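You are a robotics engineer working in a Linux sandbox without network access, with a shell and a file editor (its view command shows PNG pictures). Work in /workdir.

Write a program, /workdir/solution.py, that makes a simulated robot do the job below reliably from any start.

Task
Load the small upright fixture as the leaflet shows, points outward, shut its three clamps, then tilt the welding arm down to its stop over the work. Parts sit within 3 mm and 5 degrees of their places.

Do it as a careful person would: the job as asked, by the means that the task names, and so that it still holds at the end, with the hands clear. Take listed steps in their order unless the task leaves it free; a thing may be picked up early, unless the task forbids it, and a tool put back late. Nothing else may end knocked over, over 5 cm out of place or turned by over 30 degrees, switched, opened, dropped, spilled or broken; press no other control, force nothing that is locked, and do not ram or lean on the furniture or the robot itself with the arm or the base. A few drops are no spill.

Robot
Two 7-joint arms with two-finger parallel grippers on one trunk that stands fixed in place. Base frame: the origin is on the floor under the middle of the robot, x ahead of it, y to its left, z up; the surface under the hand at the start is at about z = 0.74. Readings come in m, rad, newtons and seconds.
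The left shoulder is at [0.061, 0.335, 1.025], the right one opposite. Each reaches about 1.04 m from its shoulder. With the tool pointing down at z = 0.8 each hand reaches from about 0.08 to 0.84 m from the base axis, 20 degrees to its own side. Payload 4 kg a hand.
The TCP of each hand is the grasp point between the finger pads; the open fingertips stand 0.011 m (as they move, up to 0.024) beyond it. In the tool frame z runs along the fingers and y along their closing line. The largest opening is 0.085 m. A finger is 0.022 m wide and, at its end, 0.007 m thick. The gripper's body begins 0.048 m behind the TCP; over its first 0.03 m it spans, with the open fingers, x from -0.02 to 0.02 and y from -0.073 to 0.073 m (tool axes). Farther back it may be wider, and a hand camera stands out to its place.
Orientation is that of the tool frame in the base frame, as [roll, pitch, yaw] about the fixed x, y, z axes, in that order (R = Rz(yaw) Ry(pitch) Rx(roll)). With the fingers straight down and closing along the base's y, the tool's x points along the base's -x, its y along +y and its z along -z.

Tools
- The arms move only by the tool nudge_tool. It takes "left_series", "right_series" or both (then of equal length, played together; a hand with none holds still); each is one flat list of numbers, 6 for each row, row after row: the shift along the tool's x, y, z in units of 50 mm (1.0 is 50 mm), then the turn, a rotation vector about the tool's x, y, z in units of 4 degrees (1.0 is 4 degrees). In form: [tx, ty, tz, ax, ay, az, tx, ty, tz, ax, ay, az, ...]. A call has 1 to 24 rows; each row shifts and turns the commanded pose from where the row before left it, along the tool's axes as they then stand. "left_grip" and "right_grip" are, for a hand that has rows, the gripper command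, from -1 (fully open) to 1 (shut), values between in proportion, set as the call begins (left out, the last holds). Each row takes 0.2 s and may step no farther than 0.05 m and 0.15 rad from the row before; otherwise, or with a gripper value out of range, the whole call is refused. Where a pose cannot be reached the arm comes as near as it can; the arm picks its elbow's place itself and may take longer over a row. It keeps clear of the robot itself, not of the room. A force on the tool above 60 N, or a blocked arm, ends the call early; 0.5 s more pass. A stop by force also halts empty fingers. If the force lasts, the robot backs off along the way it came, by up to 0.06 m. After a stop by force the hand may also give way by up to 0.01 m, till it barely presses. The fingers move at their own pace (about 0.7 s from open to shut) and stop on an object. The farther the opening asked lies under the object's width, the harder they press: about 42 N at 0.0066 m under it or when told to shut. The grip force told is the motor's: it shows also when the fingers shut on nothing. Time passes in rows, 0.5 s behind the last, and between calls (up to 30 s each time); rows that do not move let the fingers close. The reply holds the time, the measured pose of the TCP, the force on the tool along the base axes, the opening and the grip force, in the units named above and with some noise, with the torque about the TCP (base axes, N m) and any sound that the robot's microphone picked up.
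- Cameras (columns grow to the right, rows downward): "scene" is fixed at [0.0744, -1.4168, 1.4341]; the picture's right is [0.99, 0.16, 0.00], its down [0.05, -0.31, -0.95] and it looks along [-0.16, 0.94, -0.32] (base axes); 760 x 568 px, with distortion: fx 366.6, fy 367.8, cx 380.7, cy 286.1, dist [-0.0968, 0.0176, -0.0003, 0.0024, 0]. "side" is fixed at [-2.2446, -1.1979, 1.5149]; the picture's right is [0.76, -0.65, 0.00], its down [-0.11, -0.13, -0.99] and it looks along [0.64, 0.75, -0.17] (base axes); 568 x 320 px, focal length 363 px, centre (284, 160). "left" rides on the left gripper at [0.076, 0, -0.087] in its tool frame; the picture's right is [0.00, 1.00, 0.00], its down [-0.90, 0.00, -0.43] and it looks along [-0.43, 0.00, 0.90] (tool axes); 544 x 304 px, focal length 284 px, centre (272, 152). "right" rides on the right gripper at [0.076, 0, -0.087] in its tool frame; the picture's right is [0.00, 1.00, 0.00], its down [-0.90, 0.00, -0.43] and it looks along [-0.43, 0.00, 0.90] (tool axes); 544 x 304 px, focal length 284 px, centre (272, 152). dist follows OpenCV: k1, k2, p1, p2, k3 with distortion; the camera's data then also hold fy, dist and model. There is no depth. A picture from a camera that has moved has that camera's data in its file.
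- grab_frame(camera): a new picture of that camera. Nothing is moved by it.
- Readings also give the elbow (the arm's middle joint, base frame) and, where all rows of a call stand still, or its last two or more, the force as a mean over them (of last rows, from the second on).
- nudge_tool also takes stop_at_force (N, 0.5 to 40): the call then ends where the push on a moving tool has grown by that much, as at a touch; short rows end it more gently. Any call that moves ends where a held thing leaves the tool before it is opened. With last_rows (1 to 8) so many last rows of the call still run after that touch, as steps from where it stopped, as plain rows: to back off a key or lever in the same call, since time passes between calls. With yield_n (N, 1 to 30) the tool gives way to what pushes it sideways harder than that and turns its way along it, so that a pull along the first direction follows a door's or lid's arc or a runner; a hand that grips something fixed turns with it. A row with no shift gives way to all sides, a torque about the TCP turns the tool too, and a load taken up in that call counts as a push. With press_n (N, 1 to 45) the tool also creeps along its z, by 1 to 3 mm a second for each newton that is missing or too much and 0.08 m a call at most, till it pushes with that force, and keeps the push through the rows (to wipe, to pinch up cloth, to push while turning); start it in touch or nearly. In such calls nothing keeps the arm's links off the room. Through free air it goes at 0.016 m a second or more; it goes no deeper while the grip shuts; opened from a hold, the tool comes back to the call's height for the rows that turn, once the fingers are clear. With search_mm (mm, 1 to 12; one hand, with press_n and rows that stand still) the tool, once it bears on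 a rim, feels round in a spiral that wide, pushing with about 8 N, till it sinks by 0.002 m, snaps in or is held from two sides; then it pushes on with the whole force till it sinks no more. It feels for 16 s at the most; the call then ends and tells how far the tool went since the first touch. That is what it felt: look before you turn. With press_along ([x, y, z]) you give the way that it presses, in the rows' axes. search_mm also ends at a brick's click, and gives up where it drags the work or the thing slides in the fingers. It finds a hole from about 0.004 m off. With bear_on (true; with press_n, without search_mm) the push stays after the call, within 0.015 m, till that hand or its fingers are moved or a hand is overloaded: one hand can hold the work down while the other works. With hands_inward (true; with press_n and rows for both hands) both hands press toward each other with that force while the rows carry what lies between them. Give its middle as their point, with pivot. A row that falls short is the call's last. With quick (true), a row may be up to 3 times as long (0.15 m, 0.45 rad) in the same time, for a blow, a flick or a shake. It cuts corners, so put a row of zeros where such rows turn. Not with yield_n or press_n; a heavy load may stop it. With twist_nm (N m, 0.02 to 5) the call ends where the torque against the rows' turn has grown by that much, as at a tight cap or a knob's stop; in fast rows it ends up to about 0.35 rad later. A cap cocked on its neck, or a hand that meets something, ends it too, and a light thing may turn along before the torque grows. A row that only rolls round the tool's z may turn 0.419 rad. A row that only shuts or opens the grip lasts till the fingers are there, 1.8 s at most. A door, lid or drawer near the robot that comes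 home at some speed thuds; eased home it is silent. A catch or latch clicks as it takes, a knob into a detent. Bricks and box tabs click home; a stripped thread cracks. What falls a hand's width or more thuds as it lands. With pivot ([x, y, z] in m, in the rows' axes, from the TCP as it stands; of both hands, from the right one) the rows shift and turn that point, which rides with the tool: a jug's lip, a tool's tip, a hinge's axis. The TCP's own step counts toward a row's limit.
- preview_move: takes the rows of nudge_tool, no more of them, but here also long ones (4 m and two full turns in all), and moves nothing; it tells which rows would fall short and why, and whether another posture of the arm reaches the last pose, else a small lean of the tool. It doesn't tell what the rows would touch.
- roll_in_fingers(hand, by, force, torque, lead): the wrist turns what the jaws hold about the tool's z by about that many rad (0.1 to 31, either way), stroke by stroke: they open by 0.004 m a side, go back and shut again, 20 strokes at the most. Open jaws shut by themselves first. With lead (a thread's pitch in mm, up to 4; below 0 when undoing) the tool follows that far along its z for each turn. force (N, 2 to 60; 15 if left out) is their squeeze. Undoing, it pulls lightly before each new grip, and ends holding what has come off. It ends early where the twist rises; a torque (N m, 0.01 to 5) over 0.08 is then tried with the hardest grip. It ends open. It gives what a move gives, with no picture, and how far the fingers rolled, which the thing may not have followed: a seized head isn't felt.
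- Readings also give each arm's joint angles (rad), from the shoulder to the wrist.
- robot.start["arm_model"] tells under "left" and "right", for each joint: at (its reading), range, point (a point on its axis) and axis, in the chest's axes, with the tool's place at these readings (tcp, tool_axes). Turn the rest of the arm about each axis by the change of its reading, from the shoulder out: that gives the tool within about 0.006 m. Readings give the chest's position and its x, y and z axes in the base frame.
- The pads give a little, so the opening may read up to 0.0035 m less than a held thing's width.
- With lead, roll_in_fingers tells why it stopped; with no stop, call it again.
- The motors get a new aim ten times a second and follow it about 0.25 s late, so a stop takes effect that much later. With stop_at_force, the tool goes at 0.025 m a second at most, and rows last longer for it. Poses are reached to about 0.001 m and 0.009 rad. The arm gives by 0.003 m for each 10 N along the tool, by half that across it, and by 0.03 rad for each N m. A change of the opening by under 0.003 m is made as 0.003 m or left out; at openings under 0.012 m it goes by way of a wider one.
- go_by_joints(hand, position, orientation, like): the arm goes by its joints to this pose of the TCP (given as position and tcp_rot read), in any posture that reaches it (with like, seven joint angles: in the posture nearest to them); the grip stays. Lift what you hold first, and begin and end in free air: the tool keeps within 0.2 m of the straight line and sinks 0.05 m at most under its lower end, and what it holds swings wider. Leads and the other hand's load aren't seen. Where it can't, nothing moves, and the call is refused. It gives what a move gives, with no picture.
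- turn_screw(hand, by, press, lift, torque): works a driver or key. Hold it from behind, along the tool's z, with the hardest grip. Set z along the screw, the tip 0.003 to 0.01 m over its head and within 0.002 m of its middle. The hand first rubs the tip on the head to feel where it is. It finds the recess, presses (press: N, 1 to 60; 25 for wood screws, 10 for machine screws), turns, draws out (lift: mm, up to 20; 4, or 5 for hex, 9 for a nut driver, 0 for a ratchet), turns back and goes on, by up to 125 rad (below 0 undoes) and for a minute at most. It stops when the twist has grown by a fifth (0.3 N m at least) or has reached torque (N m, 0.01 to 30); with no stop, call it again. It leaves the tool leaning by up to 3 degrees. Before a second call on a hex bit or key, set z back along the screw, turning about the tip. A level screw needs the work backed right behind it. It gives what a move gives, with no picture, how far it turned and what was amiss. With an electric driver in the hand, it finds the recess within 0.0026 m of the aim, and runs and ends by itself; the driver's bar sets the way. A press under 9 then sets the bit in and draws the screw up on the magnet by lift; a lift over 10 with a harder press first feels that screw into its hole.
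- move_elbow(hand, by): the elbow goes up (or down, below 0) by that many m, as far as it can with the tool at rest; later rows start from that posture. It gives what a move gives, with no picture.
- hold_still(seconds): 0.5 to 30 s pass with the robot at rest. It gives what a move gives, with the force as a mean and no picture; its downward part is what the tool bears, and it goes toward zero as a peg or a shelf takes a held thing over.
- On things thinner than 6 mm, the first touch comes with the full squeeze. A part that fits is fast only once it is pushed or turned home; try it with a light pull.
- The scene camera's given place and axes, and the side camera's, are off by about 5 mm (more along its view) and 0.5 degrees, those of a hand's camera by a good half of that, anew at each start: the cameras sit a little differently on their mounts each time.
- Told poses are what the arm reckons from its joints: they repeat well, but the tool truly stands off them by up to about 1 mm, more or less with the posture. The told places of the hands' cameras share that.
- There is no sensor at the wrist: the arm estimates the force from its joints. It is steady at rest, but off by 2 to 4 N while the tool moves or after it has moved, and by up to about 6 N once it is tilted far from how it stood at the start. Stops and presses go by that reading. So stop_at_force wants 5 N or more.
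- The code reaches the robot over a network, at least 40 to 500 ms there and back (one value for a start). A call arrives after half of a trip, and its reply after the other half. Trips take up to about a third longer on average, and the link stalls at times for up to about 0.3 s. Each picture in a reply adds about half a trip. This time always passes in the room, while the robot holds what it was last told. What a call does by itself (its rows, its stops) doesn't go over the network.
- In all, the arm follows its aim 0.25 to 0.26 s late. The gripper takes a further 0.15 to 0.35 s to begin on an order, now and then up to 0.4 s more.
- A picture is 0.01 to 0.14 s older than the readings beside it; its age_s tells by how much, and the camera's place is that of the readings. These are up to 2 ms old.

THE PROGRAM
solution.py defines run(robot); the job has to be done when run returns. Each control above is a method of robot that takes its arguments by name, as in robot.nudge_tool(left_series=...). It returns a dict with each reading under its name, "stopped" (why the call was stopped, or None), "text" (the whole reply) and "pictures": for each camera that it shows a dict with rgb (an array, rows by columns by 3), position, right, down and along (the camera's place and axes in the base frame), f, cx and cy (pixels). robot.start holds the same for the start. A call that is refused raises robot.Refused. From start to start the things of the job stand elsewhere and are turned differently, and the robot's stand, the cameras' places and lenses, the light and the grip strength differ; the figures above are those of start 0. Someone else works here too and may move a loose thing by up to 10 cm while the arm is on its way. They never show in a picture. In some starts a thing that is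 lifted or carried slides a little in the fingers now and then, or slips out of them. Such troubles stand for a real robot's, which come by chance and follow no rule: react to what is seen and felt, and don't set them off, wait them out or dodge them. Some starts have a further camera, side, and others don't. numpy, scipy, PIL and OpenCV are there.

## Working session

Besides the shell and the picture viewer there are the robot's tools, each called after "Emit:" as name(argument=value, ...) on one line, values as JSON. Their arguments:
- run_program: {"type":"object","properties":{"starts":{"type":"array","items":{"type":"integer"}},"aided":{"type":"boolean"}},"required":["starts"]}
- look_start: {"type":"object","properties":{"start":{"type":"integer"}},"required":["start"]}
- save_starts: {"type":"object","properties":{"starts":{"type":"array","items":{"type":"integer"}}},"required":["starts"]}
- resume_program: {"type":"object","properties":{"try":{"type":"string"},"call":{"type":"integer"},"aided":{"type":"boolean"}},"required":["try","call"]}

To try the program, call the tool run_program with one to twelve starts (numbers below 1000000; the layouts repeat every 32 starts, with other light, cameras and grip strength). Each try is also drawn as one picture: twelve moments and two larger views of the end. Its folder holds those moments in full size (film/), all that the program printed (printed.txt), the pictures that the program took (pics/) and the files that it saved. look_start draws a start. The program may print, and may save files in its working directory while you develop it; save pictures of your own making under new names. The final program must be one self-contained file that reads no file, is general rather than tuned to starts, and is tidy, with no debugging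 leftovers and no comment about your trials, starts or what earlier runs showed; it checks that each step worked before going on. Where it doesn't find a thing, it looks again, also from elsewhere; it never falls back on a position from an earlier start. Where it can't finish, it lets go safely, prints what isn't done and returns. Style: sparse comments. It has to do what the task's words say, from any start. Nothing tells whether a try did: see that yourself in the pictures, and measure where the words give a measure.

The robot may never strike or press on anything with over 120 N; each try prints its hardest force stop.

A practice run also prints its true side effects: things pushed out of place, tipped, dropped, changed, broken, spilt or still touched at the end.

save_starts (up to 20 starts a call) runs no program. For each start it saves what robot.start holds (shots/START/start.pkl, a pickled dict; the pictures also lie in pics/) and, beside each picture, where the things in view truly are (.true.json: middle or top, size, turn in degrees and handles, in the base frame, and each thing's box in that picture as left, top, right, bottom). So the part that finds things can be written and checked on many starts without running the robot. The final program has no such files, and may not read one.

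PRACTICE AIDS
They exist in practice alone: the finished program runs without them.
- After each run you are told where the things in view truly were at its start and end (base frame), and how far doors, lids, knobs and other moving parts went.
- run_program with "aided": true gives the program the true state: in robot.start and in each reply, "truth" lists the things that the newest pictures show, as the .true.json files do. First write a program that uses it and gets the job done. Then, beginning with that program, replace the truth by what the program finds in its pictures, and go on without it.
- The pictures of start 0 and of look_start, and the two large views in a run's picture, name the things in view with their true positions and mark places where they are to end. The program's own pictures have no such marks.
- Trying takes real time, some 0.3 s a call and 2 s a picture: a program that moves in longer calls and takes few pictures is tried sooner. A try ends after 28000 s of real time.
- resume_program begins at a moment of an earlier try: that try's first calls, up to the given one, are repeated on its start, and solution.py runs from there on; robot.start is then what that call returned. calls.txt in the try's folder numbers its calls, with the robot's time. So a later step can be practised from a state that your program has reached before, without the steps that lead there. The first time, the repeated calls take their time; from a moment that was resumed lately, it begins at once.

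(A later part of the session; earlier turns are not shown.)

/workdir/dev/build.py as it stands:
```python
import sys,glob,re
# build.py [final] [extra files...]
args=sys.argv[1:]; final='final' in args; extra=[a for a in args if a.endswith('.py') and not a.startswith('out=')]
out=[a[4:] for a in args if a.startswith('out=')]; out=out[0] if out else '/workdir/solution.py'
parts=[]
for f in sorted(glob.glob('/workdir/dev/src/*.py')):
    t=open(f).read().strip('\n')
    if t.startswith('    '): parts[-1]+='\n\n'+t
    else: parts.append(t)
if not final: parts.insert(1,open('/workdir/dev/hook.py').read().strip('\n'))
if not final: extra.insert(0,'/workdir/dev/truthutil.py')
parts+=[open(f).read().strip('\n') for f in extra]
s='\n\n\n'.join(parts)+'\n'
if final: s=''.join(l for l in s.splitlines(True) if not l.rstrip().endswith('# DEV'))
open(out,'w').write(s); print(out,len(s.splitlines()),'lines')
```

```bash
cd /workdir && cat dev/src/70_handle.py
```

```text
# ---------------------------------------------------------------- moving parts

@dataclass(eq=False)
class Place:
    """Where a part is to stand. It comes in by one of the ways, each a list of offsets, and is let go at one of
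    the releases; both come with a cost. A place without a name is a spot on the bench."""
    name: str
    kind: Kind
    pose: np.ndarray
    ways: list
    releases: list
    slack: float = 30.  # how far above its release a part may bear on something
    play: float = 3.  # how far from its pose along x it may stand before it is clamped
    skew: float = 6.  # how far it may seem turned from its pose
    spread: float = 14.  # how far the fingers open
    lean: float = 95.  # how far the hand may lean from the vertical
    tries: tuple = ((0, 0), (0, 0), (0, 1.3), (0, -1.3), (1.3, 0), (-1.3, 0))  # offsets at which it is lowered in turn
    part: Part = None

    def fault(self, pose):
        """The distance and the angle by which a part is off this place."""
        offset = carry(pose, self.kind.middle) - carry(self.pose, self.kind.middle)
        return offset, min(apart(pose @ s, self.pose)[1] for s in self.kind.symmetries)

    def take(self, part):
        self.part, part.slot = part, self

    def holds(self, pose):
        offset, angle = self.fault(pose)
        return (np.abs(offset) < (self.play, 4, 3)).all() and angle < self.skew


def fixture_slots():
    feet, uprights = [], []
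    for name, side in (('right', -1), ('left', 1)):
        nest = shift(0, side * NEST_Y, NEST_Z)
        slanted = [about(nest[:3, 3], turn(y=angle)) for angle in (20, 12, 10, 5)]
        ways = [(0, [shift(-65, side * 9, 18), shift(-2, side * 2.5, 8)]),
                (0.8, [shift(-60, side * 3, 22), shift(0, side, 9)]),
                (0.6, [shift(-75, side * 6, 20) @ slanted[0], shift(-25, side * 3, 9), shift(-2, side * 2, 8)]),
                (1.4, [shift(-85, side * 3, 12) @ slanted[1], shift(-55, side, 6), shift(0, side, 6)]),
                (1.6, [shift(-70, 0, 20) @ slanted[2], shift(-52, 0, 8) @ slanted[3], shift(-25, 0, 6), shift(z=6)])]
        feet.append(Place(name + ' foot', FOOT, nest, ways, [(0, nest)], slack=1.9, spread=8))
        pose = shift(z=5) @ nest @ turn(z=90 - 90 * side)
        ways = [(0, [shift(x, side * 1.5, z) for x, z in ((-70, 1), (-58, 30), (-1.5, 30))])]
        releases = [(0, shift(-0.9, side * 0.7) @ pose)]
        tries = (0, 0), (-1.5, 0), (-3, 0), (0, 0), (-1, 1.3), (-1, -1.3), (1.5, 0)
        uprights.append(Place(name + ' upright', UPRIGHT, pose, ways, releases, slack=6, play=5, skew=12, lean=32,
                              tries=tries))
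    # The hand only fits between the uprights leaning toward the robot, so the tube is set down on its near edge.
    releases = [(lean / 40 + abs(x + 7) / 10, shift(x, 0, 79) @ about((-8, 0, -8), turn(y=-lean)))
                for lean in (0, 6, 10, 14, 18, 22) for x in (-3, -5, -7, -9)]
    ways = [(0, [shift(z=155), shift(z=132)])]
    shelf = Place('cross tube', CROSS, shift(-1.6, 0, 79), ways, releases, slack=3, play=11, spread=6, lean=45)
    return [*feet, *uprights, shelf]


class Transfer(namedtuple('Transfer', 'arm grasp pick place release way route', defaults=[()])):
    """A part's move: the grasp in its frame, the tool's pose at the pick, and where and by which way it is let go."""

    @property
    def path(self):
        return [offset @ self.release @ self.grasp for offset in (*self.way, np.eye(4))]

    @property
    def approach(self):
        return [backed(self.pick, CLEAR), self.pick, shift(z=LIFT) @ self.pick]


LIFT = 15
Station = namedtuple('Station', 'place release way')


class Planner(Watch):
    """Chooses arms, grasps and spots on the bench that take a part to its slot, and the routes between them."""

    def __init__(self, robot):
        super().__init__(robot)
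        self.failures = []

    def cramp(self, part, tools, steps, width, least):
        """The cost of the hand's nearness to other things over the steps(tools); infinite under the least clearance."""
        hand, obstacles, gap = hand_boxes(round(width)), self.obstacles([part])[:-1], np.full(len(tools), 12.)
        for poses in steps(tools):
            live = np.flatnonzero(gap > least)
            for batch in np.array_split(live, 1 + len(live) // 1000) if len(live) else ():
                boxes = poses[batch, None] @ hand
                fingers, body = lowest(boxes[:, :10]), lowest(boxes[:, 10:])
                gap[batch] = np.min([gap[batch], gaps(boxes, obstacles, 12), 12 * (fingers > 1), body - 8], 0)
        return np.where(gap > least, 3 / np.maximum(gap, least), np.inf)

    def stretch(self, tools, lean):
        """A first guess at the cost of some tool poses, for each arm."""
        span = np.stack([arm.chain.span(inv(arm.base) @ tools) for arm in self.arms_in_use], -1)
        cost = np.maximum(0, 320 - span) / 60 + np.maximum(0, span - 660) / 80
        for k, arm in enumerate(self.arms_in_use):
            cost[..., k] += 0.2 * arm.parked + self.misgiving(arm, tools)
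        able = (span > 258) & (span < 725) & (-tools[..., 2, 2, None] > np.cos(np.radians(lean)))
        return np.where(able, cost, np.inf)

    def misgiving(self, arm, tools):
        """The extra cost of poses near which something has failed before."""
        return sum(1.5 * (norm((tools - pose) * (60, 60, 60, 1), axis=(-2, -1)) < 20)
                   for other, pose in self.failures if other is arm)

    def picks(self, part, poses, grasps):
        """The costs, by pose, grasp and arm, of taking hold of a part."""
        def steps(tools):
            return tools, backed(tools, CLEAR / 2), backed(tools, CLEAR), shift(z=LIFT) @ tools

        tools = poses[:, None] @ grasps
        costs = self.stretch(tools, 68 if part.kind is FOOT else 53)
        able = np.isfinite(costs).any(2)
        costs[able] += self.cramp(part, tools[able], steps, part.kind.width + 14, 1.2)[:, None]
        return costs

    def stances(self, part, grasps):
        """The poses in which a part can be taken hold of, the best first, each with the costs of that.
        Fingers that close askew swivel a foot, and roll a lying tube onto an edge."""
        kind, poses = part.kind, [part.pose]
        axis = part.pose[:3, np.ptp(kind.points, axis=0).argmax()]
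        if kind is FOOT:
            poses += [part.pose @ turn(z=angle) for angle in (-6, 6, -12, 12, -18, 18, -25, 25)]
        elif abs(axis[2]) < 0.3:
            poses += [shift(z=kind.width / 11) @ about(part.middle, turn(*angle * axis)) @ part.pose
                      for angle in (-12, 12)]
        costs = self.picks(part, np.array(poses), grasps)
        costs[1:] += 1.6 + np.arange(len(poses) - 1)[:, None, None] // 2 / 3
        return [(poses[k], costs[k]) for k in costs.min((1, 2)).argsort() if costs[k].min() < np.inf]

    def puts(self, part, place, grasps):
        """A place's stations and the costs, by station, grasp and arm, of putting a part there and drawing back."""
        more, releases = map(np.array, zip(*place.releases))
        tools = releases[:, None] @ grasps
        reach = self.stretch(tools, place.lean) + more[:, None, None]
        able, stations, costs = np.isfinite(reach).any(2), [], []
        for cost, way in place.ways:
            offsets = dense([offset @ place.pose for offset in way] + [place.pose], 15, 5)[::-1] @ inv(place.pose)
            stations += [Station(place, release, way) for release in releases]
            costs.append(reach + cost)
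            costs[-1][able] += self.cramp(part, tools[able], lambda t: (offset @ t for offset in offsets),
                                          part.kind.width + place.spread, 0.5)[:, None]
        return stations, np.concatenate(costs)

    def spots(self, part, goal):
        """The place made of free spots on the bench, on the way to a goal, at which a part can be set down."""
        kind, free = part.kind, self.free.astype(np.uint8)
        for b in np.concatenate([self.things([part]), self.clutter]):
            corners = np.stack(BENCH_GRID.index(carry(b, CORNERS))[::-1], 1).astype(np.int32)
            cv2.fillConvexPoly(free, cv2.convexHull(corners), 0)
        room, points = cv2.distanceTransform(free, cv2.DIST_L2, 3) * BENCH_GRID.cell, BENCH_GRID.points[::8, ::8]
        cost = np.maximum(0, 85 - room[::8, ::8]) / 40 + np.maximum(0, 135 - brink(points)) / 120
        order = cost + (roundabout(points, part.middle) + roundabout(points, goal - (100, 0, 0))) / 500
        order[(room[::8, ::8] < 36) | (points[..., 0] > 190)] = np.inf
        rests = [max((rest @ s for rest in kind.rests for s in kind.symmetries),
                     key=lambda r: r[2, :3] @ part.pose[2, :3])]
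        releases = []
        for _ in range(16):
            k = np.unravel_index(order.argmin(), order.shape)
            if np.isfinite(order[k]):
                poses = (shift(*points[k]) @ turn(z=yaw) @ rest for yaw in range(0, 360, 30)
                         for rest in rests + [np.eye(4)] * (kind is UPRIGHT))
                topple = np.maximum(0, 110 - brink(points[k])) / 40
                releases += [(cost[k] + topple * (kind is UPRIGHT and pose[2, 2] > 0.9), pose) for pose in poses
                             if room[BENCH_GRID.index(carry(pose, kind.points))].min() > 12]
            order[norm(points - points[k], axis=2) < 60] = np.inf
        if not releases:
            raise NoWay('no free spot on the bench')
        return Place('', kind, np.eye(4), [(0, [shift(z=38)])], releases)

    def plan(self, part, slot):
        """The first transfer on a part's way to its slot, with regrips if need be. Without a slot it is set aside."""
        holder = next((arm for arm in self.arms if arm.load is part), None)
        costs, grasps = part.kind.every_grasp([(np.inf, inv(holder.hold))] if holder else [])
        if holder:
            starts = [(part.pose, np.full((len(grasps), len(self.arms_in_use)), np.inf))]
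            starts[0][1][0, self.arms_in_use.index(holder)] = 0
        else:
            starts = [(pose, first + costs[:, None]) for pose, first in self.stances(part, grasps)[:4]]
        plans = (self.plan_from(part, *start, slot, costs, grasps, bool(holder)) for start in starts)
        return next(filter(None, plans), None)

    def plan_from(self, part, pose, first, slot, costs, grasps, held):
        """The same from one pose of the part; first holds the costs, by grasp and arm, of having it in the hand."""
        kind, cheapest = part.kind, partial(self.cheapest, part, pose)
        some = np.argsort(first.min(1))[:1 if held else 20]
        if not slot:
            aside = self.spots(part, part.middle)
            return cheapest(grasps[some], first[None, some], *self.puts(part, aside, grasps[some]))
        goals, last = self.puts(part, slot, grasps)
        turns, count = np.array(kind.symmetries), len(grasps) // len(kind.symmetries)
        twins = norm((inv(turns)[:, None] @ turns)[:, :, None] - turns, axis=(3, 4)).argmin(2)
        goals = [goal._replace(release=goal.release @ s) for s in inv(turns) for goal in goals]
        last = np.concatenate([last[:, np.add.outer(twin * count, range(count)).ravel()] for twin in twins])
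        if direct := cheapest(grasps, first[None], goals, last, 30 if held else 10):
            return direct
        some = np.unique(np.r_[some, np.argsort(last.min((0, 2)) + costs)[:30], np.argsort(costs)[:24]])
        spots, middle = self.puts(part, self.spots(part, slot.pose[:3, 3]), grasps[some])
        picks = self.picks(part, np.array([spot.release for spot in spots]), grasps[some]) + costs[some, None]
        return cheapest(grasps[some], np.r_[picks, first[None, some]], spots + goals, np.r_[middle, last[:, some]])

    @contextmanager
    def supposing(self, parts):
        real, self.parts = self.parts, parts
        try:
            yield
        finally:
            self.parts = real

    def hemmed_in(self, part, slot):
        """Whether the hand could hardly get at a part once a slot is filled."""
        with self.supposing([*self.parts, Part(slot.kind, slot.pose)]):
            return all(costs.min() > 1.8 for _, costs in self.stances(part, part.kind.every_grasp()[1]))

    def hinders(self, other, part, slot):
        """Whether a part could be brought to its slot if another did not lie close to it."""
        with self.supposing([p for p in self.parts if p is not other]):
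            return other is not part and gaps(other.boxes()[None], part.boxes(), 60)[0] < 50 and self.plan(part, slot)

    def cheapest(self, part, pose, grasps, picks, stations, puts, bound=999):
        """The first transfer of the best chain, if that costs less than a bound. Spots come first both in picks and in
        stations; then follows the part's own pose in picks, and the goals in stations. Chains are tried out in the
        order of their guessed costs, and what one trial shows corrects the guesses for similar transfers."""
        start, releases = len(picks) - 1, np.array([station.release for station in stations])
        poses, nodes = np.r_[releases[:start], [pose]], np.r_[np.arange(start), np.full(len(stations) - start, -1)]
        ends = np.array([carry(station.way[0] @ station.release, part.kind.middle) for station in stations])
        ahead, edges = np.where(nodes < 0, 0, np.inf), []
        for sources, count in ((range(start), 12), (range(start), 12), ([start], 2000)):
            known = ahead.copy()
            for k in sources:
                cosine = (releases[:, :3, :3] * poses[k, :3, :3]).sum((1, 2)) / 2 - 0.5
                turning = np.degrees(np.arccos(cosine.clip(-1, 1)))
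                way = 3 + roundabout(ends, carry(poses[k], part.kind.middle)) / 350 + turning / 200
                guess = picks[k] + puts + way[:, None, None]
                for arm in range(picks.shape[2]):
                    total = (guess[..., arm] + known[:, None]).ravel()
                    best = np.argpartition(total, min(count, total.size - 1))[:count]
                    edges += [(k, *divmod(n, len(grasps)), arm, guess[..., arm].flat[n])
                              for n in best if np.isfinite(total[n])]
                    if k < start:
                        ahead[k] = min(ahead[k], total.min())
        if not edges:
            return None
        *indices, cost = np.unique(edges, axis=0).T
        source, station, grasp, arm = np.array(indices, int)
        target, stage, trials, effort = nodes[station], np.zeros(len(cost), int), {}, 0
        traits = [(tools[:, :3, [0, 2, 3]] * (1, 1.6, 1 / 130)).reshape(-1, 9)
                  for tools in (poses[source] @ grasps[grasp], releases[station] @ grasps[grasp])]
        while effort < 700:
            doubted, to_go = cost + (2 - stage) * effort / 120, np.r_[np.full(start + 1, np.inf), 0]
            for _ in range(4):
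                np.minimum.at(to_go, source, doubted + to_go[target])
            if to_go[start] > bound:
                break
            chain = []
            while not chain or target[chain[-1]] >= 0:
                onward = source == (target[chain[-1]] if chain else start)
                chain.append(np.where(onward, doubted + to_go[target], np.inf).argmin())
            e = min(chain[::-1], key=lambda e: stage[e])
            if stage[e] == 2:
                log('   chain', effort, [(trials[e].arm.name, trials[e].release[:3, 3].round(), cost[e].round(1)) for e in chain])  # DEV
                return trials[chain[0]]
            held = source[e] == start and self.arms_in_use[arm[e]].load is part
            if stage[e] == 0:
                trials[e] = Transfer(self.arms_in_use[arm[e]], grasps[grasp[e]], poses[source[e]] @ grasps[grasp[e]],
                                     *stations[station[e]])
                surprise, causes = self.try_postures(trials[e], held)
            else:
                trials[e], surprise = self.try_route(part, trials[e], held)
                causes = (0, 1)
            log('   trial', stage[e], trials[e].arm.name, pp(trials[e].pick @ inv(DOWN)), pp(trials[e].path[-1] @ inv(DOWN)), cost[e].round(1), round(surprise, 1), causes)  # DEV
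            likeness = np.exp(-sum(((traits[k] - traits[k][e]) ** 2).sum(1) for k in causes))
            likeness *= (arm == arm[e]) & (stage <= stage[e])
            cost = np.maximum(1, cost + likeness * min(surprise, 4) / 2)
            cost[e] += surprise - min(surprise, 4) / 2
            effort += 1 + stage[e] * (8 if surprise < np.inf else 24)
            stage[e] += 1
        return None

    def least_strain(self, arm, path, from_here=False):
        if from_here:
            return self.strain(arm, arm.joints[None], dense(path, 45, 10), self.surroundings(arm))[0][0]
        postures = self.postures(arm, path, planning=True)
        return postures[0][0] if postures else np.inf

    def try_postures(self, transfer, held):
        """How much more awkward than usual a transfer is for the arm, and at which of its ends."""
        arm, path = transfer.arm, transfer.path
        apiece = 0 if held else self.least_strain(arm, transfer.approach), self.least_strain(arm, path)
        if max(apiece) == np.inf:
            return np.inf, [np.argmax(apiece)]
        lattice = Lattice(shift(z=30) @ transfer.pick, path[0], np.zeros(3), (0, 0, 1))
        in_one = (self.least_strain(arm, [transfer.pick, *lattice.sketch(turned), *path], held) + k
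                  for k, turned in enumerate(lattice.turns))
        return next((total for total in in_one if total < 4 + max(apiece)), 4 + max(apiece)) - 0.7, (0, 1)

    def accessible(self, part, transfer):
        """Whether the open hand can come in from free air to a transfer's pick."""
        arm, lying = transfer.arm, transfer.pick @ inv(transfer.grasp) @ part.kind.boxes
        obstacles = np.r_[self.surroundings(arm, True, [part]), lying]
        return any(any(self.exits(arm, q, transfer.approach[0], obstacles, hand_boxes(part.kind.width + 14)))
                   for _, q in self.postures(arm, transfer.approach, planning=True)[:2])

    def try_route(self, part, transfer, held):
        """A transfer with its route, and how much worse than usual that is."""
        arm, start = transfer.arm, transfer.pick if held else transfer.approach[-1]
        q = [arm.joints] if held else [q for _, q in self.postures(arm, transfer.approach[::-1], planning=True)]
        if not held and not self.accessible(part, transfer):
            return transfer, np.inf
        route = q and self.route(arm, np.array(q), start, transfer.path, part, inv(transfer.grasp), planning=True)
        if not route:
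            return transfer, np.inf
        usual = 0.5 + roundabout(start[:3, 3], transfer.path[0][:3, 3]) / 200 + transfer.path[0][2, 3] / 120
        return transfer._replace(route=route.poses), (route.cost - usual) / 2


def squared(hold):
    """A part's pose in the hand once the pads have centred it and turned its nearest face to them."""
    axis = hold[:3, np.abs(hold[1, :3]).argmax()]
    spin = np.degrees(np.cross(axis * np.sign(axis[1]), (0, 1, 0)))
    hold = about(PADS, turn(*spin)) @ hold
    return shift(y=-hold[1, 3]) @ hold


class Handler(Planner):
    """Picks and places."""

    def pick(self, part, plan):
        """Takes hold of a part, unless it turns out to lie otherwise than the plan assumes."""
        arm, kind, reach = plan.arm, part.kind, inv(part.pose) @ plan.pick
        self.inspect(arm, part, plan.pick, [*plan.approach, *plan.route, *plan.path])
        distance, angle = apart(plan.pick, part.pose @ reach)
        if distance > 6 or angle > 5:
            return
        arm.grip(kind.width + 14)
        self.travel(arm, plan._replace(pick=part.pose @ reach).approach, [*plan.route, *plan.path])
        self.tag = 'confirm ' + kind.name  # DEV
        if self.locate(part, [self.snap(arm)], 6, glimpse=True) < 0.7 and not part.examined:
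            self.draw_back()
            return self.examine(part)
        lying, tool = part.pose, part.pose @ reach
        arm.go([backed(tool, 12)], step=5, touch=10)
        arm.go([backed(tool, 4)], step=3, touch=8, trim=True)
        arm.move([tool], step=2, touch=8, trim=True)
        if apart(arm.tool, tool)[0] > 3:
            raise Setback('the fingers met something')
        arm.grip(0)
        if abs(arm.width - kind.width + 1) > 3:
            raise Lost(part, 'was not between the fingers')
        arm.load, arm.hold, arm.down = part, squared(inv(arm.tool) @ tool @ inv(plan.grasp)), -arm.tool[2, :3]
        rest = arm.tool @ arm.hold
        arm.go([shift(z=LIFT) @ arm.tool], step=5, touch=20)
        self.check_hold(arm)
        slide, pivot = apart(inv(arm.hold) @ shift(*PADS), plan.grasp @ shift(*PADS))
        if slide > 7.5 or pivot > 9:
            self.lower(arm, rest)
            self.let_go(arm, lying, 14)
            arm.go([backed(arm.tool, CLEAR)], step=5, touch=12)

    def lower(self, arm, release, slack=0.):
        """Lowers the load until it bears on something; returns how far above its release that is."""
        tool, height = release @ inv(arm.hold), arm.load.middle[2] - carry(release, arm.load.kind.middle)[2]
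        arm.go([shift(z=height) @ tool], step=3, touch=10)
        stops = [z for z in (height - 4, height - 9, 12, 6) if 5 < z < height - 3]
        for z in sorted(stops, reverse=True) + [-3, -8, -14]:
            for _ in range(3):
                before = arm.tool[2, 3]
                trouble = arm.move([shift(z=z) @ tool], step=2 if before - tool[2, 3] < 45 else 4, touch=7, trim=True)
                arm.mind_load()
                height = arm.tool[2, 3] - tool[2, 3]
                if not trouble or height < slack or before - arm.tool[2, 3] < 0.7:
                    break
            if trouble:
                log('lowered to', round(height, 2))  # DEV
                return height
        arm.hold = inv(tool) @ shift(z=10) @ release
        raise Setback('nothing bears the part')

    @staticmethod
    def let_go(arm, release, spread):
        part, arm.load = arm.load, None
        part.examined, part.times_set_down = False, part.times_set_down + 1
        part.pose = shift(*(part.middle - carry(release, part.kind.middle))[:2]) @ release
        arm.grip(part.kind.width + spread)

    def drop_off(self):
        """Sets a load down right where it is."""
        for arm in self.arms:
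            if part := arm.load:
                arm.move([shift(z=-5 - lowest(part.boxes())) @ arm.tool], step=3, touch=7)
                self.let_go(arm, part.pose, 14)
                raise Lost(part, 'had to be set down')

    def refitted(self, plan):
        """The plan for the hold as it now is, if the hand still fits."""
        arm, place = plan.arm, plan.place
        route = [arm.tool, *(pose @ inv(arm.hold @ plan.grasp) for pose in plan.route[1:])]
        plan = plan._replace(grasp=inv(arm.hold), route=route)
        same_way = replace(place, ways=[(0, plan.way)], releases=[(0, plan.release)])
        return plan if np.isfinite(self.puts(arm.load, same_way, plan.grasp[None])[1]).any() else None

    def passable(self, plan):
        """Whether the arm, as it now stands with its load, can go a plan's route and path."""
        arm = plan.arm
        gap = gaps(dense(plan.route, 10, 3)[:, None] @ arm.boxes(), self.surroundings(arm), 9)
        clear = gap.min() > min(3, gap[0] - 1, gap[-1] - 1)
        return clear and self.least_strain(arm, [*plan.route, *plan.path], from_here=True) < np.inf

    def put(self, plan):
        """Brings the load to its place and lets go, unless it has slid so far that the plan no longer holds."""
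        arm, place, part = plan.arm, plan.place, plan.arm.load
        self.drive(arm, plan.route)
        for k in range(len(plan.way)):
            if k:
                arm.go([plan.path[k]], step=5, touch=10)
            if 0 < k < len(plan.way) - 1 and arm.dangling:
                continue
            self.check_hold(arm)
            if (plan := self.refitted(plan)) is None:
                return
            if apart(arm.tool, plan.path[k])[0] > 2:
                arm.go([plan.path[k]], step=4, touch=10)
        for x, y in place.tries:
            height = self.lower(arm, shift(x, y) @ plan.release, place.slack * bool(place.name))
            if height < place.slack:
                break
            if not place.name:  # it bears on the bench, so it has slid that far
                arm.hold, height = inv(arm.tool) @ shift(z=-height) @ part.pose, 0
            arm.go([shift(z=np.clip(plan.way[-1][2, 3] - height, 3.5, 12)) @ arm.tool], step=4)
            self.check_hold(arm)
            if self.refitted(plan) is None:
                self.failures.append((arm, plan.path[-1]))
                return
        else:
            arm.go([plan.way[-1] @ plan.release @ inv(arm.hold)], step=5, touch=15)
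            raise Setback(f'the {part.kind.name} does not go home')
        self.let_go(arm, plan.release, place.spread)
        if place.name:
            place.take(part)
        arm.go([offset @ arm.tool for offset in plan.way[::-1]], step=5, touch=12)
        if place.name:
            self.settle(arm, place)

    def settle(self, arm, slot):
        """Checks how a part stands in its slot after it was let go."""
        self.tag = 'settle ' + slot.kind.name  # DEV
        slot.part.pose = shift(*(slot.part.middle - carry(slot.pose, slot.kind.middle))[:2]) @ slot.pose
        self.check_slot(slot, [self.snap(arm)], glimpse=True)

    def sits(self, slot, views, glimpse=False):
        """Whether a slot's part sits right. If the views leave a doubt, a closer look from two sides decides."""
        part, expected = slot.part, slot.part.pose
        with suppress(Lost):
            self.locate(part, views, 4, tilt=1, shade=0.7, glimpse=glimpse)
            log('slot', slot.name, *slot.fault(part.pose))  # DEV
            if slot.holds(part.pose):
                return True
        part.pose = expected
        self.examine(part)
        log('slot again', slot.name, *slot.fault(part.pose))  # DEV
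        return slot.holds(part.pose)

    def check_slot(self, slot, views, glimpse=False):
        if not self.sits(slot, views, glimpse):
            slot.part.slot = slot.part = None
            raise Setback(f'the {slot.name} does not sit right')
```

Emit:
run_program(starts=[88], aided=true)

```text
start 88: the program ran to its end; ended at 1665 s after 644 calls; force stops 0; side effects: none; picture: runs/036_start88/film.png
truly, at the start (base frame, m): spigot foot middle [0.381, -0.236, 0.751], turned 162.0 degrees; pointed upright middle [0.424, 0.235, 0.752], turned -87.0 degrees; spigot foot middle [0.608, -0.174, 0.751], turned 77.0 degrees; pointed upright middle [0.426, 0.299, 0.752], turned -93.0 degrees; short cross tube middle [0.333, 0.111, 0.75], turned 90.0 degrees; left fixture clamp lever middle [0.395, 0.139, 0.892], turned to 98.0 degrees (shut 0.0, open 98.0); left fixture clamp plunger middle [0.436, 0.123, 0.892], slid to 0.0121 (shut -0.001, open 0.014); right fixture clamp lever middle [0.395, -0.129, 0.892], turned to 98.0 degrees (shut 0.0, open 98.0); right fixture clamp plunger middle [0.436, -0.113, 0.892], slid to 0.0121 (shut -0.001, open 0.014); welding arm middle [0.559, 0.013, 0.932], turned to 0.0 degrees (shut 0.0, open 50.0); middle fixture clamp lever middle [0.376, 0.005, 0.862], turned to 98.0 degrees (shut 0.0, open 98.0); middle fixture clamp plunger middle [0.392, 0.005, 0.822], slid to 0.0121 (shut -0.001, open 0.014); clamp bridge middle [0.415, 0.388, 0.748], turned -90.0 degrees; star nut middle [0.535, 0.38, 0.751], turned -90.0 degrees; clamp bridge middle [0.415, 0.445, 0.748], turned -90.0 degrees; star nut middle [0.535, 0.445, 0.751], turned -90.0 degrees
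truly, at the end (base frame, m): spigot foot middle [0.435, -0.07, 0.781], turned 180.0 degrees; pointed upright middle [0.434, -0.07, 0.868], turned 90.0 degrees; spigot foot middle [0.435, 0.08, 0.781], turned 0.0 degrees; pointed upright middle [0.434, 0.08, 0.869], turned -90.0 degrees; short cross tube middle [0.432, 0.005, 0.82], turned 90.0 degrees
truly, parts that move: left fixture clamp lever turns from 0 (shut) to 98 (open) degrees: 98 at the start, -0 to 98 on the way, -0 at the end; left fixture clamp plunger slides from -1 (shut) to 14 (open) mm: 12.1 at the start, 0 to 12.1 on the way, 0 at the end; right fixture clamp lever turns from 0 (shut) to 98 (open) degrees: 98 at the start, -0 to 98 on the way, -0 at the end; right fixture clamp plunger slides from -1 (shut) to 14 (open) mm: 12.1 at the start, 0 to 12.1 on the way, 0 at the end; welding arm turns from 0 (shut) to 50 (open) degrees: 0 at the start, 0 to 50 on the way, 50 at the end; middle fixture clamp lever turns from 0 (shut) to 98 (open) degrees: 98 at the start, -0 to 98 on the way, -0 at the end; middle fixture clamp plunger slides from -1 (shut) to 14 (open) mm: 12.1 at the start, 0 to 12.1 on the way, 0 at the end
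load the right upright: no way to move the upright on
load the right upright: the upright had to be pushed clear
load the right upright: the upright slipped out
load the left upright: the upright slipped out
The fixture is loaded and clamped, the welding arm is down.
```

```bash
cd /workdir && export OMP_NUM_THREADS=1 OPENBLAS_NUM_THREADS=1 && cat dev/fakeall.sh && python dev/build.py final out=dev/final_v9.py && python dev/lint.py dev/final_v9.py; wc dev/final_v9.py; rm -rf dev/src_v9; cp -r dev/src dev/src_v9; cp dev/final_v8.py solution.py; head -30 dev/fake.py
```

```text
#!/bin/bash
# fakeall.sh starts...
cd /workdir; python dev/build.py out=/tmp/sol.py >/dev/null
export NOBUILD=1 OMP_NUM_THREADS=1 OPENBLAS_NUM_THREADS=1
echo ${@:-$(seq 0 21)} | tr ' ' '\n' | xargs -P2 -I{} sh -c 'timeout 270 python -W ignore dev/fake.py {} || echo {} TIMEOUT' 2>&1 | sort -n
dev/final_v9.py 2376 lines
once: []
undefined: set()
attrs never read: set()
long: 0
  2376  15254 123807 dev/final_v9.py
# Kinematic stand-in for the robot: tests planning only, with true poses in place of vision.
import sys; sys.path.insert(0,'/workdir/dev')
from off import *
import os,traceback
class Fake:
    class Refused(Exception): pass
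    def __init__(s,start):
        s.start=start; s.r=dict(start); s.ch={h:Chain(start,h) for h in('left','right')}; s.t=0; s.calls=0; s.swings=0; s.job=None; s.pics=0; s.mingap=99; s.log=[]
        s.q={h:np.array(start[h+'_joint angles']) for h in s.ch}; s.aim={h:s.ch[h].forward(s.q[h][None])[0][0] for h in s.ch}
        for h in s.ch: s.set(h)
        s.start=dict(s.r)
    def set(s,h):
        T=s.ch[h].forward(s.q[h][None])[0][0]
        s.r[h+'_position']=T[:3,3]/1000; s.r[h+'_tcp_rot']=Rotation.from_matrix(T[:3,:3]).as_euler('xyz'); s.r[h+'_joint angles']=s.q[h].copy()
    def reply(s,stopped=None,text=''):
        s.calls+=1; s.t+=0.6; return dict(s.r,stopped=stopped,text=text,time=s.t)
    def hold_still(s,seconds): s.t+=seconds; return s.reply()
    def nudge_tool(s,left_series=None,right_series=None,left_grip=None,right_grip=None,stop_at_force=None):
        h='left' if left_series else 'right'; rows=np.reshape(left_series or right_series,(-1,6)); g=left_grip if h=='left' else right_grip
        assert len(rows)<=24 and norm(rows[:,:3],axis=1).max()<=1 and norm(rows[:,3:],axis=1).max()*4<=8.59
        arm=s.job.arms[h=='left']
        if g is not None:
            w=85*(1-g)/2; T=arm.base@s.aim[h]
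            for p in s.job.parts:
                if gaps((T@box(-10,10,-5,5,0,20))[None,None],p.boxes(),1)[0]<0: w=max(w,p.kind.width-1)
            if norm(T[:3,3]-s.job.welder.grip(s.job.welder.angle))<15: w=max(w,24)
            s.r[h+'_opening']=w/1000
        for row in rows:
            nxt=s.aim[h]@twist(row*(50,50,50,4,4,4)); s.t+=max(0.2,norm(row[:3])*50/25*bool(stop_at_force))
            if stop_at_force and s.floor is not None and (arm.base@nxt)[2,3]<s.floor-0.5:
```

```bash
cd /workdir && timeout 570 bash dev/fakeall.sh 0 1 2 3 4 5 6 7 8 9 10 11 12 13 14 15 2>&1 | cut -c1-220
```

```text
0 parts 5 t=752 calls=314 swings=65 pics=64 cpu=48 r_ l> r> l_ l_ l> l_ l> l> 
1 parts 5 t=628 calls=265 swings=39 pics=60 cpu=49 r_ l> r> l_ l> l_ l> l> 
2 parts 5 t=639 calls=275 swings=28 pics=66 cpu=40 r_ r> r> r_ r> r_ r> r_ r> 
3 parts 5 t=555 calls=235 swings=24 pics=56 cpu=35 l> r> l_ l> l_ l> l> 
4 parts 5 t=609 calls=251 swings=40 pics=58 cpu=44 r> r> l_ l> l_ l> l> 
5 parts 5 t=610 calls=250 swings=15 pics=60 cpu=43 l> r> l_ l> l_ l> l_ l> 
6 parts 5 t=627 calls=248 swings=32 pics=56 cpu=41 l> r> l_ l> l_ l> l> 
7 parts 5 t=600 calls=246 swings=43 pics=56 cpu=39 l> r> l_ l> l_ l> l> 
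8 parts 5 t=647 calls=276 swings=29 pics=64 cpu=44 r> r> l_ l> l_ l_ l> l_ l> 
9 parts 5 t=612 calls=253 swings=26 pics=58 cpu=33 l> l> l_ l_ r> l_ l> l> 
10 parts 5 t=667 calls=283 swings=33 pics=62 cpu=44 l> r_ l> l_ l> l_ l> l_ l> 
11 parts 5 t=692 calls=278 swings=44 pics=60 cpu=50 r_ l> r> r_ l> l_ l> l> 
12 parts 5 t=604 calls=244 swings=31 pics=56 cpu=43 l> l> l_ l> l_ l> l> 
13 parts 5 t=559 calls=235 swings=31 pics=58 cpu=31 l> l> l_ l> l_ l> l> 
14 parts 5 t=602 calls=240 swings=18 pics=56 cpu=37 l> r> l_ l> l_ l> l> 
15 parts 5 t=554 calls=235 swings=29 pics=54 cpu=34 l> l> l_ l> l_ l> l> 
```

```bash
cd /workdir && timeout 570 bash dev/fakeall.sh 16 17 18 19 20 21 22 23 24 25 26 28 29 30 31 2>&1 | cut -c1-220
```

```text
tilt the welding arm: out of reach
16 parts 5 t=634 calls=259 swings=45 pics=56 cpu=40 l> r> l_ l> l_ l> l> 
17 parts 5 t=592 calls=238 swings=26 pics=56 cpu=37 l> r> l_ l> l_ l> l> 
18 parts 5 t=601 calls=248 swings=20 pics=62 cpu=34 r> r> r_ r> r_ r> r_ r> 
19 parts 5 t=606 calls=254 swings=23 pics=58 cpu=34 l> r_ l> l_ l> l_ l> l> 
20 parts 5 t=609 calls=253 swings=23 pics=60 cpu=34 l> r> l_ l> l_ l> l_ l> 
21 parts 5 t=600 calls=238 swings=29 pics=56 cpu=38 l> r> r_ r> r_ r> r> 
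22 parts 5 t=606 calls=243 swings=36 pics=56 cpu=35 l> r> l_ l> l_ l> l> 
23 parts 5 t=697 calls=279 swings=34 pics=61 cpu=51 r> r_ l> r_ r> r_ r> r> ! 
24 parts 5 t=617 calls=246 swings=38 pics=56 cpu=37 l> r> l_ l> l_ l> l> 
25 parts 5 t=619 calls=250 swings=40 pics=56 cpu=35 r> r> l_ l> l_ l> l> 
26 parts 5 t=665 calls=277 swings=51 pics=62 cpu=48 l> r_ l> l_ l> l_ l> l> 
28 parts 5 t=660 calls=271 swings=42 pics=60 cpu=47 l> r> l_ l> l_ l> l_ l> 
29 parts 5 t=601 calls=257 swings=28 pics=58 cpu=35 r_ l> l> l_ l> l_ l> l> 
30 parts 5 t=558 calls=232 swings=21 pics=58 cpu=26 l> l> l_ l> l_ l> l> 
31 parts 5 t=639 calls=266 swings=55 pics=58 cpu=46 l> r> l_ l> l_ l> l> 
```

```bash
cd /workdir && cat dev/src/30_arm.py && sed -n 30,120p dev/fake.py
```

```text
# ---------------------------------------------------------------- the arms

STAND = np.array([box(-45, 45, -45, 45, 740, 1700), box(-160, 150, -450, 450, 640, 745)]
                 + both([box(10, 110, 285, 385, 740, 1000)]))
TRUNK = np.array([*STAND, *both([shift(61, 335) @ turn(z=a) @ box(-62, 62, -26, 26, 960, 1130)
                                 for a in (0, 45, 90, 135)])])


class Chain:
    """An arm's kinematics in the robot's base frame; joint angles are in rad."""

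    def __init__(self, start, name):
        model, chest = start['arm_model'][name], np.array(start['chest position'])
        self.home, self.range = np.array(model['at']), np.array(model['range'])
        self.points, self.axes = (np.array(model['point']) + chest) * 1000, unit(np.array(model['axis']))
        self.tool = frame(Rotation.from_matrix(np.transpose(model['tool_axes'])).as_matrix(),
                          (model['tcp'] + chest) * 1000)
        self.skew = np.array([np.cross(np.eye(3), axis) for axis in self.axes])
        self.straight, points, axes = (a[0] for a in self.forward(np.zeros((1, 7))))
        self.signs = np.sign(np.where(np.arange(7) % 2, axes[:, 1], axes[:, 2]))
        self.shoulder = points[1]
        self.lengths = np.diff(np.r_[points[1::2, 2], self.straight[2, 3]])

    def forward(self, q):
        """Tool poses, joint points and joint axes for rows of joint angles."""
        d = (q - self.home)[..., None, None]
        links = np.tile(np.eye(4), q.shape + (1, 1))
        links[..., :3, :3] += np.sin(d) * self.skew + (1 - np.cos(d)) * (self.skew @ self.skew)
        links[..., :3, 3] = self.points - (links[..., :3, :3] @ self.points[..., None])[..., 0]
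        for k in range(1, 7):
            links[:, k] = links[:, k - 1] @ links[:, k]
        points = (links[..., :3, :3] @ self.points[..., None])[..., 0] + links[..., :3, 3]
        return links[:, 6] @ self.tool, points, (links[..., :3, :3] @ self.axes[..., None])[..., 0]

    def follow(self, q, poses):
        """Joint paths of least motion from each posture in q through the poses, and their worst misses."""
        paths, worst = [], np.zeros(len(q))
        for pose in poses:
            for _ in range(3):
                tool, points, axes = self.forward(q)
                jacobian = np.concatenate([np.cross(axes, tool[:, None, :3, 3] - points) / 1000, axes], 2)
                spin = np.cross(tool[:, :3, :3], pose[:3, :3], axisa=1, axisb=0).sum(1) / 2
                miss = np.c_[(pose[:3, 3] - tool[:, :3, 3]) / 1000, spin]
                square = jacobian.transpose(0, 2, 1) @ jacobian + 1e-5 * np.eye(6)
                q = q + (jacobian @ np.linalg.solve(square, miss[..., None]))[..., 0]
            paths.append(q)
            worst = np.maximum(worst, norm(miss, axis=1))
        return np.stack(paths, 1), worst

    def span(self, poses):
        """Distances from the shoulder to the wrist."""
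        return norm(poses[..., :3, 3] - self.lengths[2] * poses[..., :3, 2] - self.shoulder, axis=-1)

    def postures(self, pose):
        """Postures with the elbow up that come close to a pose."""
        def euler(m):
            a, b = np.arctan2(m[1, 2], m[0, 2]), np.arccos(np.clip(m[2, 2], -1, 1))
            c = np.arctan2(m[2, 1], -m[2, 0])
            return (a, b, c), (a + np.pi, -b, c + np.pi)

        upper, fore, hand = self.lengths
        wrist = pose[:3, 3] - hand * pose[:3, 2] - self.shoulder
        span, way = min(norm(wrist), upper + fore - 1), unit(wrist)
        bend = np.arccos(np.clip((span ** 2 - upper ** 2 - fore ** 2) / (2 * upper * fore), -1, 1))
        lift = np.arctan2(fore * np.sin(bend), upper + fore * np.cos(bend))
        up, found = unit((0, 0, 1) - way * way[2]), []
        for swivel in np.radians(np.arange(-72, 73, 18)):
            z = np.cos(lift) * way + np.sin(lift) * (np.cos(swivel) * up + np.sin(swivel) * np.cross(way, up))
            x = unit(way - z * (way @ z))
            axes = np.c_[x, np.cross(z, x), z]
            rest = (axes @ turn(y=np.degrees(bend))[:3, :3]).T @ pose[:3, :3] @ self.straight[:3, :3].T
            found += [np.r_[a, bend, b] * self.signs for a in euler(axes) for b in euler(rest)]
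        q = (np.array(found) + np.pi) % (2 * np.pi) - np.pi
        return q[self.margin(q) > 0.04]

    def margin(self, q):
        return np.minimum(q - self.range[:, 0], self.range[:, 1] - q).min(-1)


class Arm:
    """One arm with its gripper and camera. 'told' poses are in the robot's frame, 'base' maps them to the world.
    It differs from 'mean_base' by what the 'bias' of hand, stand and joints amounts to in the present posture."""

    def __init__(self, robot, name, readings):
        self.robot, self.name, self.readings = robot, name, readings
        self.side = 1 if name == 'left' else -1
        self.chain = Chain(robot.start, name)
        self.base = self.mean_base = shift(-500, 0, -740)
        self.aim = self.told
        self.mount = inv(self.told) @ camera_pose(robot.start['pictures'][name])
        self.lens, self.wood = np.eye(4), None
        self.bias, self.doubt = np.zeros(19), np.diag(np.repeat((1, 0.1, 2, 0.15, 0.2), (3, 3, 3, 3, 7)) ** 2)
        self.calibrated = self.parked = False
        self.load = self.hold = self.down = None
        self.refused = []

    def read(self, key):
        return np.array(self.readings[f'{self.name}_{key}'], float)

    @property
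    def told(self):
        return frame(Rotation.from_euler('xyz', self.read('tcp_rot')).as_matrix(), self.read('position') * 1000)

    @property
    def tool(self):
        return self.base @ self.told

    @property
    def joints(self):
        return self.read('joint angles')

    @property
    def width(self):
        return float(self.read('opening') * 1000)

    @property
    def force(self):
        return self.base[:3, :3] @ self.read('wrist_force')

    @property
    def slipped(self):
        return self.load is not None and self.width < self.load.kind.width - 4.5

    @property
    def dangling(self):
        return self.load is not None and dangles(self.load.kind, self.hold)

    def boxes(self):
        hand = hand_boxes(round(self.width))
        return hand if self.load is None else np.concatenate([hand, self.hold @ self.load.kind.boxes])

    def links(self, q):
        """Tool poses and the boxes of upper arm and forearm, in the world."""
        tools, points, _ = self.chain.forward(q)
        shoulder, elbow, wrist = points[:, 1], points[:, 3], points[:, 5]
        links = np.stack([rod(shoulder + 0.3 * (elbow - shoulder), elbow + 45 * unit(elbow - shoulder), 50),
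                          rod(elbow, wrist + 45 * unit(wrist - elbow), 48)], 1)
        return self.base @ tools, self.base @ links

    def leverage(self):
        """How the camera's pose, in its own axes, changes with each part of the bias."""
        camera, (_, points, axes) = self.told @ self.mount, self.chain.forward(self.joints[None])
        points, axes = np.r_[[(450, 0, 800)] * 3, points[0]], np.r_[np.eye(3), axes[0]]
        shifts = np.r_[np.eye(3), np.radians(np.cross(axes, camera[:3, 3] - points))]
        return np.r_[np.eye(6), np.c_[shifts @ camera[:3, :3], np.r_[np.zeros((3, 3)), axes] @ camera[:3, :3]]].T

    def reckon(self):
        camera = self.told @ self.mount
        self.base = self.mean_base @ camera @ twist(self.leverage() @ self.bias) @ inv(camera)

    def call(self, control, **arguments):
        try:
            reply = getattr(self.robot, control)(**arguments)
        except self.robot.Refused as refusal:
            raise NoWay(f'{control} was refused: {refusal}')
        self.readings.update(reply)
        self.reckon()
        if self.load is not None:
            self.load.pose = self.tool @ self.hold
        log_call(self, control, arguments, reply)  # DEV
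        return reply

    def play(self, poses, **options):
        """Sends told poses as rows; returns why the motion ended early, if it did."""
        for first in range(0, len(poses), 24):
            path = [self.aim, *poses[first:first + 24]]
            rows = [change(a, b) / (50, 50, 50, 4, 4, 4) for a, b in zip(path, path[1:])]
            reply = self.call('nudge_tool', **{self.name + '_series': np.ravel(rows).tolist()}, **options)
            distance, angle = apart(path[-1], self.told)
            trouble = reply['stopped'] or ('out of reach' if 'out of reach' in reply['text'] or distance > 20 else None)
            astray = (distance > 2.5 or angle > 1.2) and norm(self.force) < 7
            self.aim = self.told if trouble or astray else path[-1]
            if trouble or self.slipped:
                return trouble
        return None

    def move(self, path, step=30., touch=None, trim=False):
        """Moves through world poses. touch: force that ends it; trim: makes up for the present tracking error."""
        self.parked = False
        to_told = (self.aim @ inv(self.told) if trim else np.eye(4)) @ inv(self.base)
        stops, poses = [self.aim, *(to_told @ pose for pose in path)], [self.aim]
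        for a, b, c in zip(stops, stops[1:], stops[2:] + stops[-1:]):
            poses += list(dense([a, b], step, min(7, 1 + step / 4))[1:])
            if touch is None and unit(change(a, b)) @ unit(change(b, c)) < 0.85:
                poses.append(b)
        return self.play(poses[1:], **({} if touch is None else {'stop_at_force': touch}))

    def go(self, path, **options):
        trouble = self.move(path, **options)
        self.mind_load()
        if trouble:
            raise Setback(trouble)

    def mind_load(self):
        if self.slipped:
            part, self.load = self.load, None
            raise Lost(part, 'slipped out')

    def swing(self, q):
        """Goes by the joints to a posture; tells whether the arm is now in it."""
        self.parked = False
        pose = self.chain.forward(q[None])[0][0]
        try:
            reply = self.call('go_by_joints', hand=self.name, position=(pose[:3, 3] / 1000).tolist(), like=q.tolist(),
                              orientation=roll_pitch_yaw(pose))
        except NoWay as refusal:
            log('REFUSED', refusal, self.joints, q, pp(self.base @ pose @ inv(DOWN)))  # DEV
            self.refused.append(q)
            return False
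        self.aim = pose if apart(pose, self.told)[0] < 5 else self.told
        if reply['stopped']:
            raise Setback(reply['stopped'])
        log('   swung', q, np.abs(self.joints - q).max().round(2))  # DEV
        return np.abs(self.joints - q).max() < 0.3

    def grip(self, width):
        command = float(np.clip(1 - 2 * width / OPEN, -1, 1))
        self.call('nudge_tool', **{self.name + '_series': [0.] * 30, self.name + '_grip': command})

    def rest(self):
        self.call('hold_still', seconds=0.5)


def camera_pose(picture):
    axes = np.c_[picture['right'], picture['down'], picture['along']]
    return frame(Rotation.from_matrix(axes).as_matrix(), np.array(picture['position']) * 1000)
            if stop_at_force and s.floor is not None and (arm.base@nxt)[2,3]<s.floor-0.5:
                s.set(h); s.r[h+'_position'][2]+=(s.floor-(arm.base@s.aim[h])[2,3])/1000; return s.reply('force')
            Q,m=s.ch[h].follow(s.q[h][None],[nxt,nxt])
            if s.ch[h].margin(Q[0,-1])<0 or norm(s.ch[h].forward(Q[:,-1])[0][0,:3,3]-nxt[:3,3])>1:
                s.set(h); return s.reply(text='out of reach')
            s.q[h]=Q[0,-1]; s.aim[h]=nxt
        s.set(h); return s.reply()
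    floor=None
    def go_by_joints(s,hand,position,orientation,like):
        s.q[hand]=np.array(like); s.aim[hand]=s.ch[hand].forward(s.q[hand][None])[0][0]; s.set(hand); s.t+=2.5; s.swings+=1; return s.reply()
def truth_parts(r,B):
    out=[]
    for t in r.truth:
        k=KINDS.get(t['name'])
        if not k: continue
        c=carry(B,np.array(t['centre'])*1000); R=frame(B[:3,:3])@turn(z=t['yaw'])
        if k is UPRIGHT: R=R@turn(z=90)@turn(y=90)
        if k is CROSS: R=R@turn(z=90)
        c[2]={FOOT:11,UPRIGHT:12.5,CROSS:10}[k]
        out.append(Part(k,shift(*c)@R@shift(*-k.middle)))
    return out
class FJob(Job):
    def snap(s,arm): s.robot.pics+=1; return None
    def register(s,v): pass
    def locate(s,*a,**k): return True
    def confirm(s,*a,**k): s.robot.pics+=1
    def map_bench(s,v): pass
    def check_hold(s,arm): s.robot.pics+=1
    def calibrate(s,arm,own): arm.calibrated=True
    def find_fixture(s):
        B=s.B
        for arm in s.arms: arm.base=arm.mean_base=B
        for arm in s.arms[::-1]:
            for x,y,hd in ((0,60,15),(60,150,75)):
                try: s.look(arm,(x,arm.side*y,30),440,-arm.side*hd)
                except NoWay as e: log('NOLOOK',arm.name,e)
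            arm.calibrated=True
        s.arms_in_use=list(s.arms)
    def find_parts(s,*a,**k):
        s.parts=s.P; s.free=on_bench(BENCH_GRID.points)
        s.clutter=np.array([box(-200,250,480,900,0,100)]+[shift(-20,y)@box(-60,60,-13,13,0,25) for y in(383,440)]+[shift(100,y)@box(-19,19,-19,19,0,25) for y in(375,440)])
    def lower(s,arm,release,slack=0):
        s.robot.floor=(release@inv(arm.hold))[2,3]
        try: return super().lower(arm,release,slack)
        finally: s.robot.floor=None; s.robot.aim[arm.name]=arm.aim
    def lever_angle(s,arm,lever):
        angles = np.arange(-15, lever.travel + 16)
        points = np.array([carry(lever.pose(a), [(lever.radius + r, 0, 0) for r in range(-9, 10, 3)]) for a in angles])
        s.look_with_either(points[15:-15:8, 3], 170 + lever.radius, like=arm.tool, but=lever); return lever.travel
    def tilt(s,lever): super().tilt(lever); lever.home=True
import io
class Tee(io.StringIO):
    def __init__(s,v): super().__init__(); s.v=v; s.line=''
    def write(s,t):
        s.line+=t
        if s.line.endswith('\n'):
            if s.v>1 or s.v and not s.line.startswith(('   #','   swung','lowered','   route ')): print('%5.1f'%time.process_time(),s.line[:-1][:180],flush=True)
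            s.line=''
        return super().write(t)
def trial(st,verbose=False,mod=None):
    r=load_start(st); f=Fake(r.start); j=FJob(f); f.job=j; j.B=truth_base(r.truth); j.P=truth_parts(r,j.B)
    if mod: mod(j)
    buf=Tee(verbose); sol._LOG[0]=buf; t=time.process_time(); err=''
    try: j.work(); j.leave(); err=str([n for n,_ in j.to_do()] or '')
    except Exception as e: trial.exc=e; err=traceback.format_exc(limit=-4) if not isinstance(e,Setback) else repr(e)+' '+' '.join(x.name for x in traceback.extract_tb(e.__traceback__))
    trial.job=j
    L=buf.getvalue().split('\n')
    print(st,'parts',len(j.P),'t=%d calls=%d swings=%d pics=%d cpu=%.0f'%(f.t,f.calls,f.swings,f.pics,time.process_time()-t),' '.join(l.split()[3][0]+('>' if 'None' not in l else '_') if l.startswith('PICK') else '!' for l in L if l.startswith(('PICK','SETBACK'))),err,flush=True)
if __name__=='__main__':
    v=sys.argv.count('-v')
    for st in [int(a) for a in sys.argv[1:] if a!='-v'] or range(22): trial(st,v)
```

```bash
cd /workdir && export OMP_NUM_THREADS=1 OPENBLAS_NUM_THREADS=1 && timeout 300 python -W ignore dev/fake.py 23 -v 2>&1 | tail -40 | cut -c1-220; cp dev/final_v9.py solution.py
```

```text
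 39.6    trial 0 left [-118.1   60.4   33.2] [  0.   8. 105.] [-19.3  27.3 102.9] [-22.2   7.4  87. ] 6.4 0.6 (0, 1)
 39.7    trial 0 right [-118.1   60.4   33.2] [  0.   8. 105.] [-19.3 -27.3 102.9] [ 22.2   7.4 -87. ] 6.5 1.0 (0, 1)
 39.7    trial 0 right [-119.3   64.9   31.9] [ -0.   0. -75.] [-20.8  32.  101.7] [ 22.  -0. -90.] 6.6 0.9 (0, 1)
 40.0    searched 555
 40.0    trial 1 left [-118.1   60.4   33.2] [  0.   8. 105.] [-19.3  27.3 102.9] [-22.2   7.4  87. ] 6.9 1.1 (0, 1)
 40.2    searched 453
 40.2    trial 1 right [-119.3   64.9   31.9] [ -0.   0. -75.] [-18.8  32.  101.7] [ 22.  -0. -90.] 7.0 1.5 (0, 1)
 40.3    trial 0 left [-118.1   60.4   33.2] [  0.  -8. -75.] [-19.3  27.3 102.9] [ 22.2  -7.4 -93. ] 6.9 0.5 (0, 1)
 40.3    trial 0 right [-119.3   64.9   31.9] [ -0.   0. -75.] [-18.8 -32.  101.7] [-22.  -0.  90.] 6.9 0.4 (0, 1)
 40.9    searched 529
 40.9    trial 1 right [-119.3   64.9   31.9] [ -0.   0. -75.] [-18.8 -32.  101.7] [-22.  -0.  90.] 7.2 3.5 (0, 1)
 41.2    searched 555
 41.2    trial 1 left [-118.1   60.4   33.2] [  0.  -8. -75.] [-19.3  27.3 102.9] [ 22.2  -7.4 -93. ] 7.4 1.1 (0, 1)
 41.2    chain 52 [('right', array([-11.,   0.,  81.]), 7.8)]
 41.2 PICK cross tube right cross tube 0 [-118.1   60.4   33.2] [  0.   8. 105.] [-10.6   0.   81.4] [   0.   22. -180.]
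 41.6    searched 504
 42.0    searched 1053
 42.0 PUT cross tube right cross tube 0 [-118.1   60.4   33.2] [  0.   8. 105.] [-10.6   0.   81.4] [   0.   22. -180.]
 42.1 slot cross tube [-8.98 -0.    0.  ] 0.0
 42.7    searched 954
 43.1    searched 907
 43.2 slot cross tube [-8.98 -0.    0.  ] 0.0
 43.2 slot left upright [-0.9  0.7  0. ] 0.0
 43.2 slot right upright [-0.9 -0.7  0. ] 0.0
 43.8    searched 1918
 44.0    searched 9
 44.7    searched 732
 45.1    searched 1359
 45.3    searched 191
 45.5    searched 9
 48.8    searched 1404
 48.8 slot right upright [0. 0. 0.] 0.0
 48.8 slot left upright [0. 0. 0.] 0.0
 48.8 slot cross tube [0. 0. 0.] 0.0
tilt the welding arm: out of reach
 50.7 SETBACK out of reach 
 51.0    searched 441
 52.0 felt 57.999999999999716
 52.5    searched 1098
23 parts 5 t=697 calls=279 swings=34 pics=61 cpu=52 r> r_ l> r_ r> r_ r> r> ! 
```

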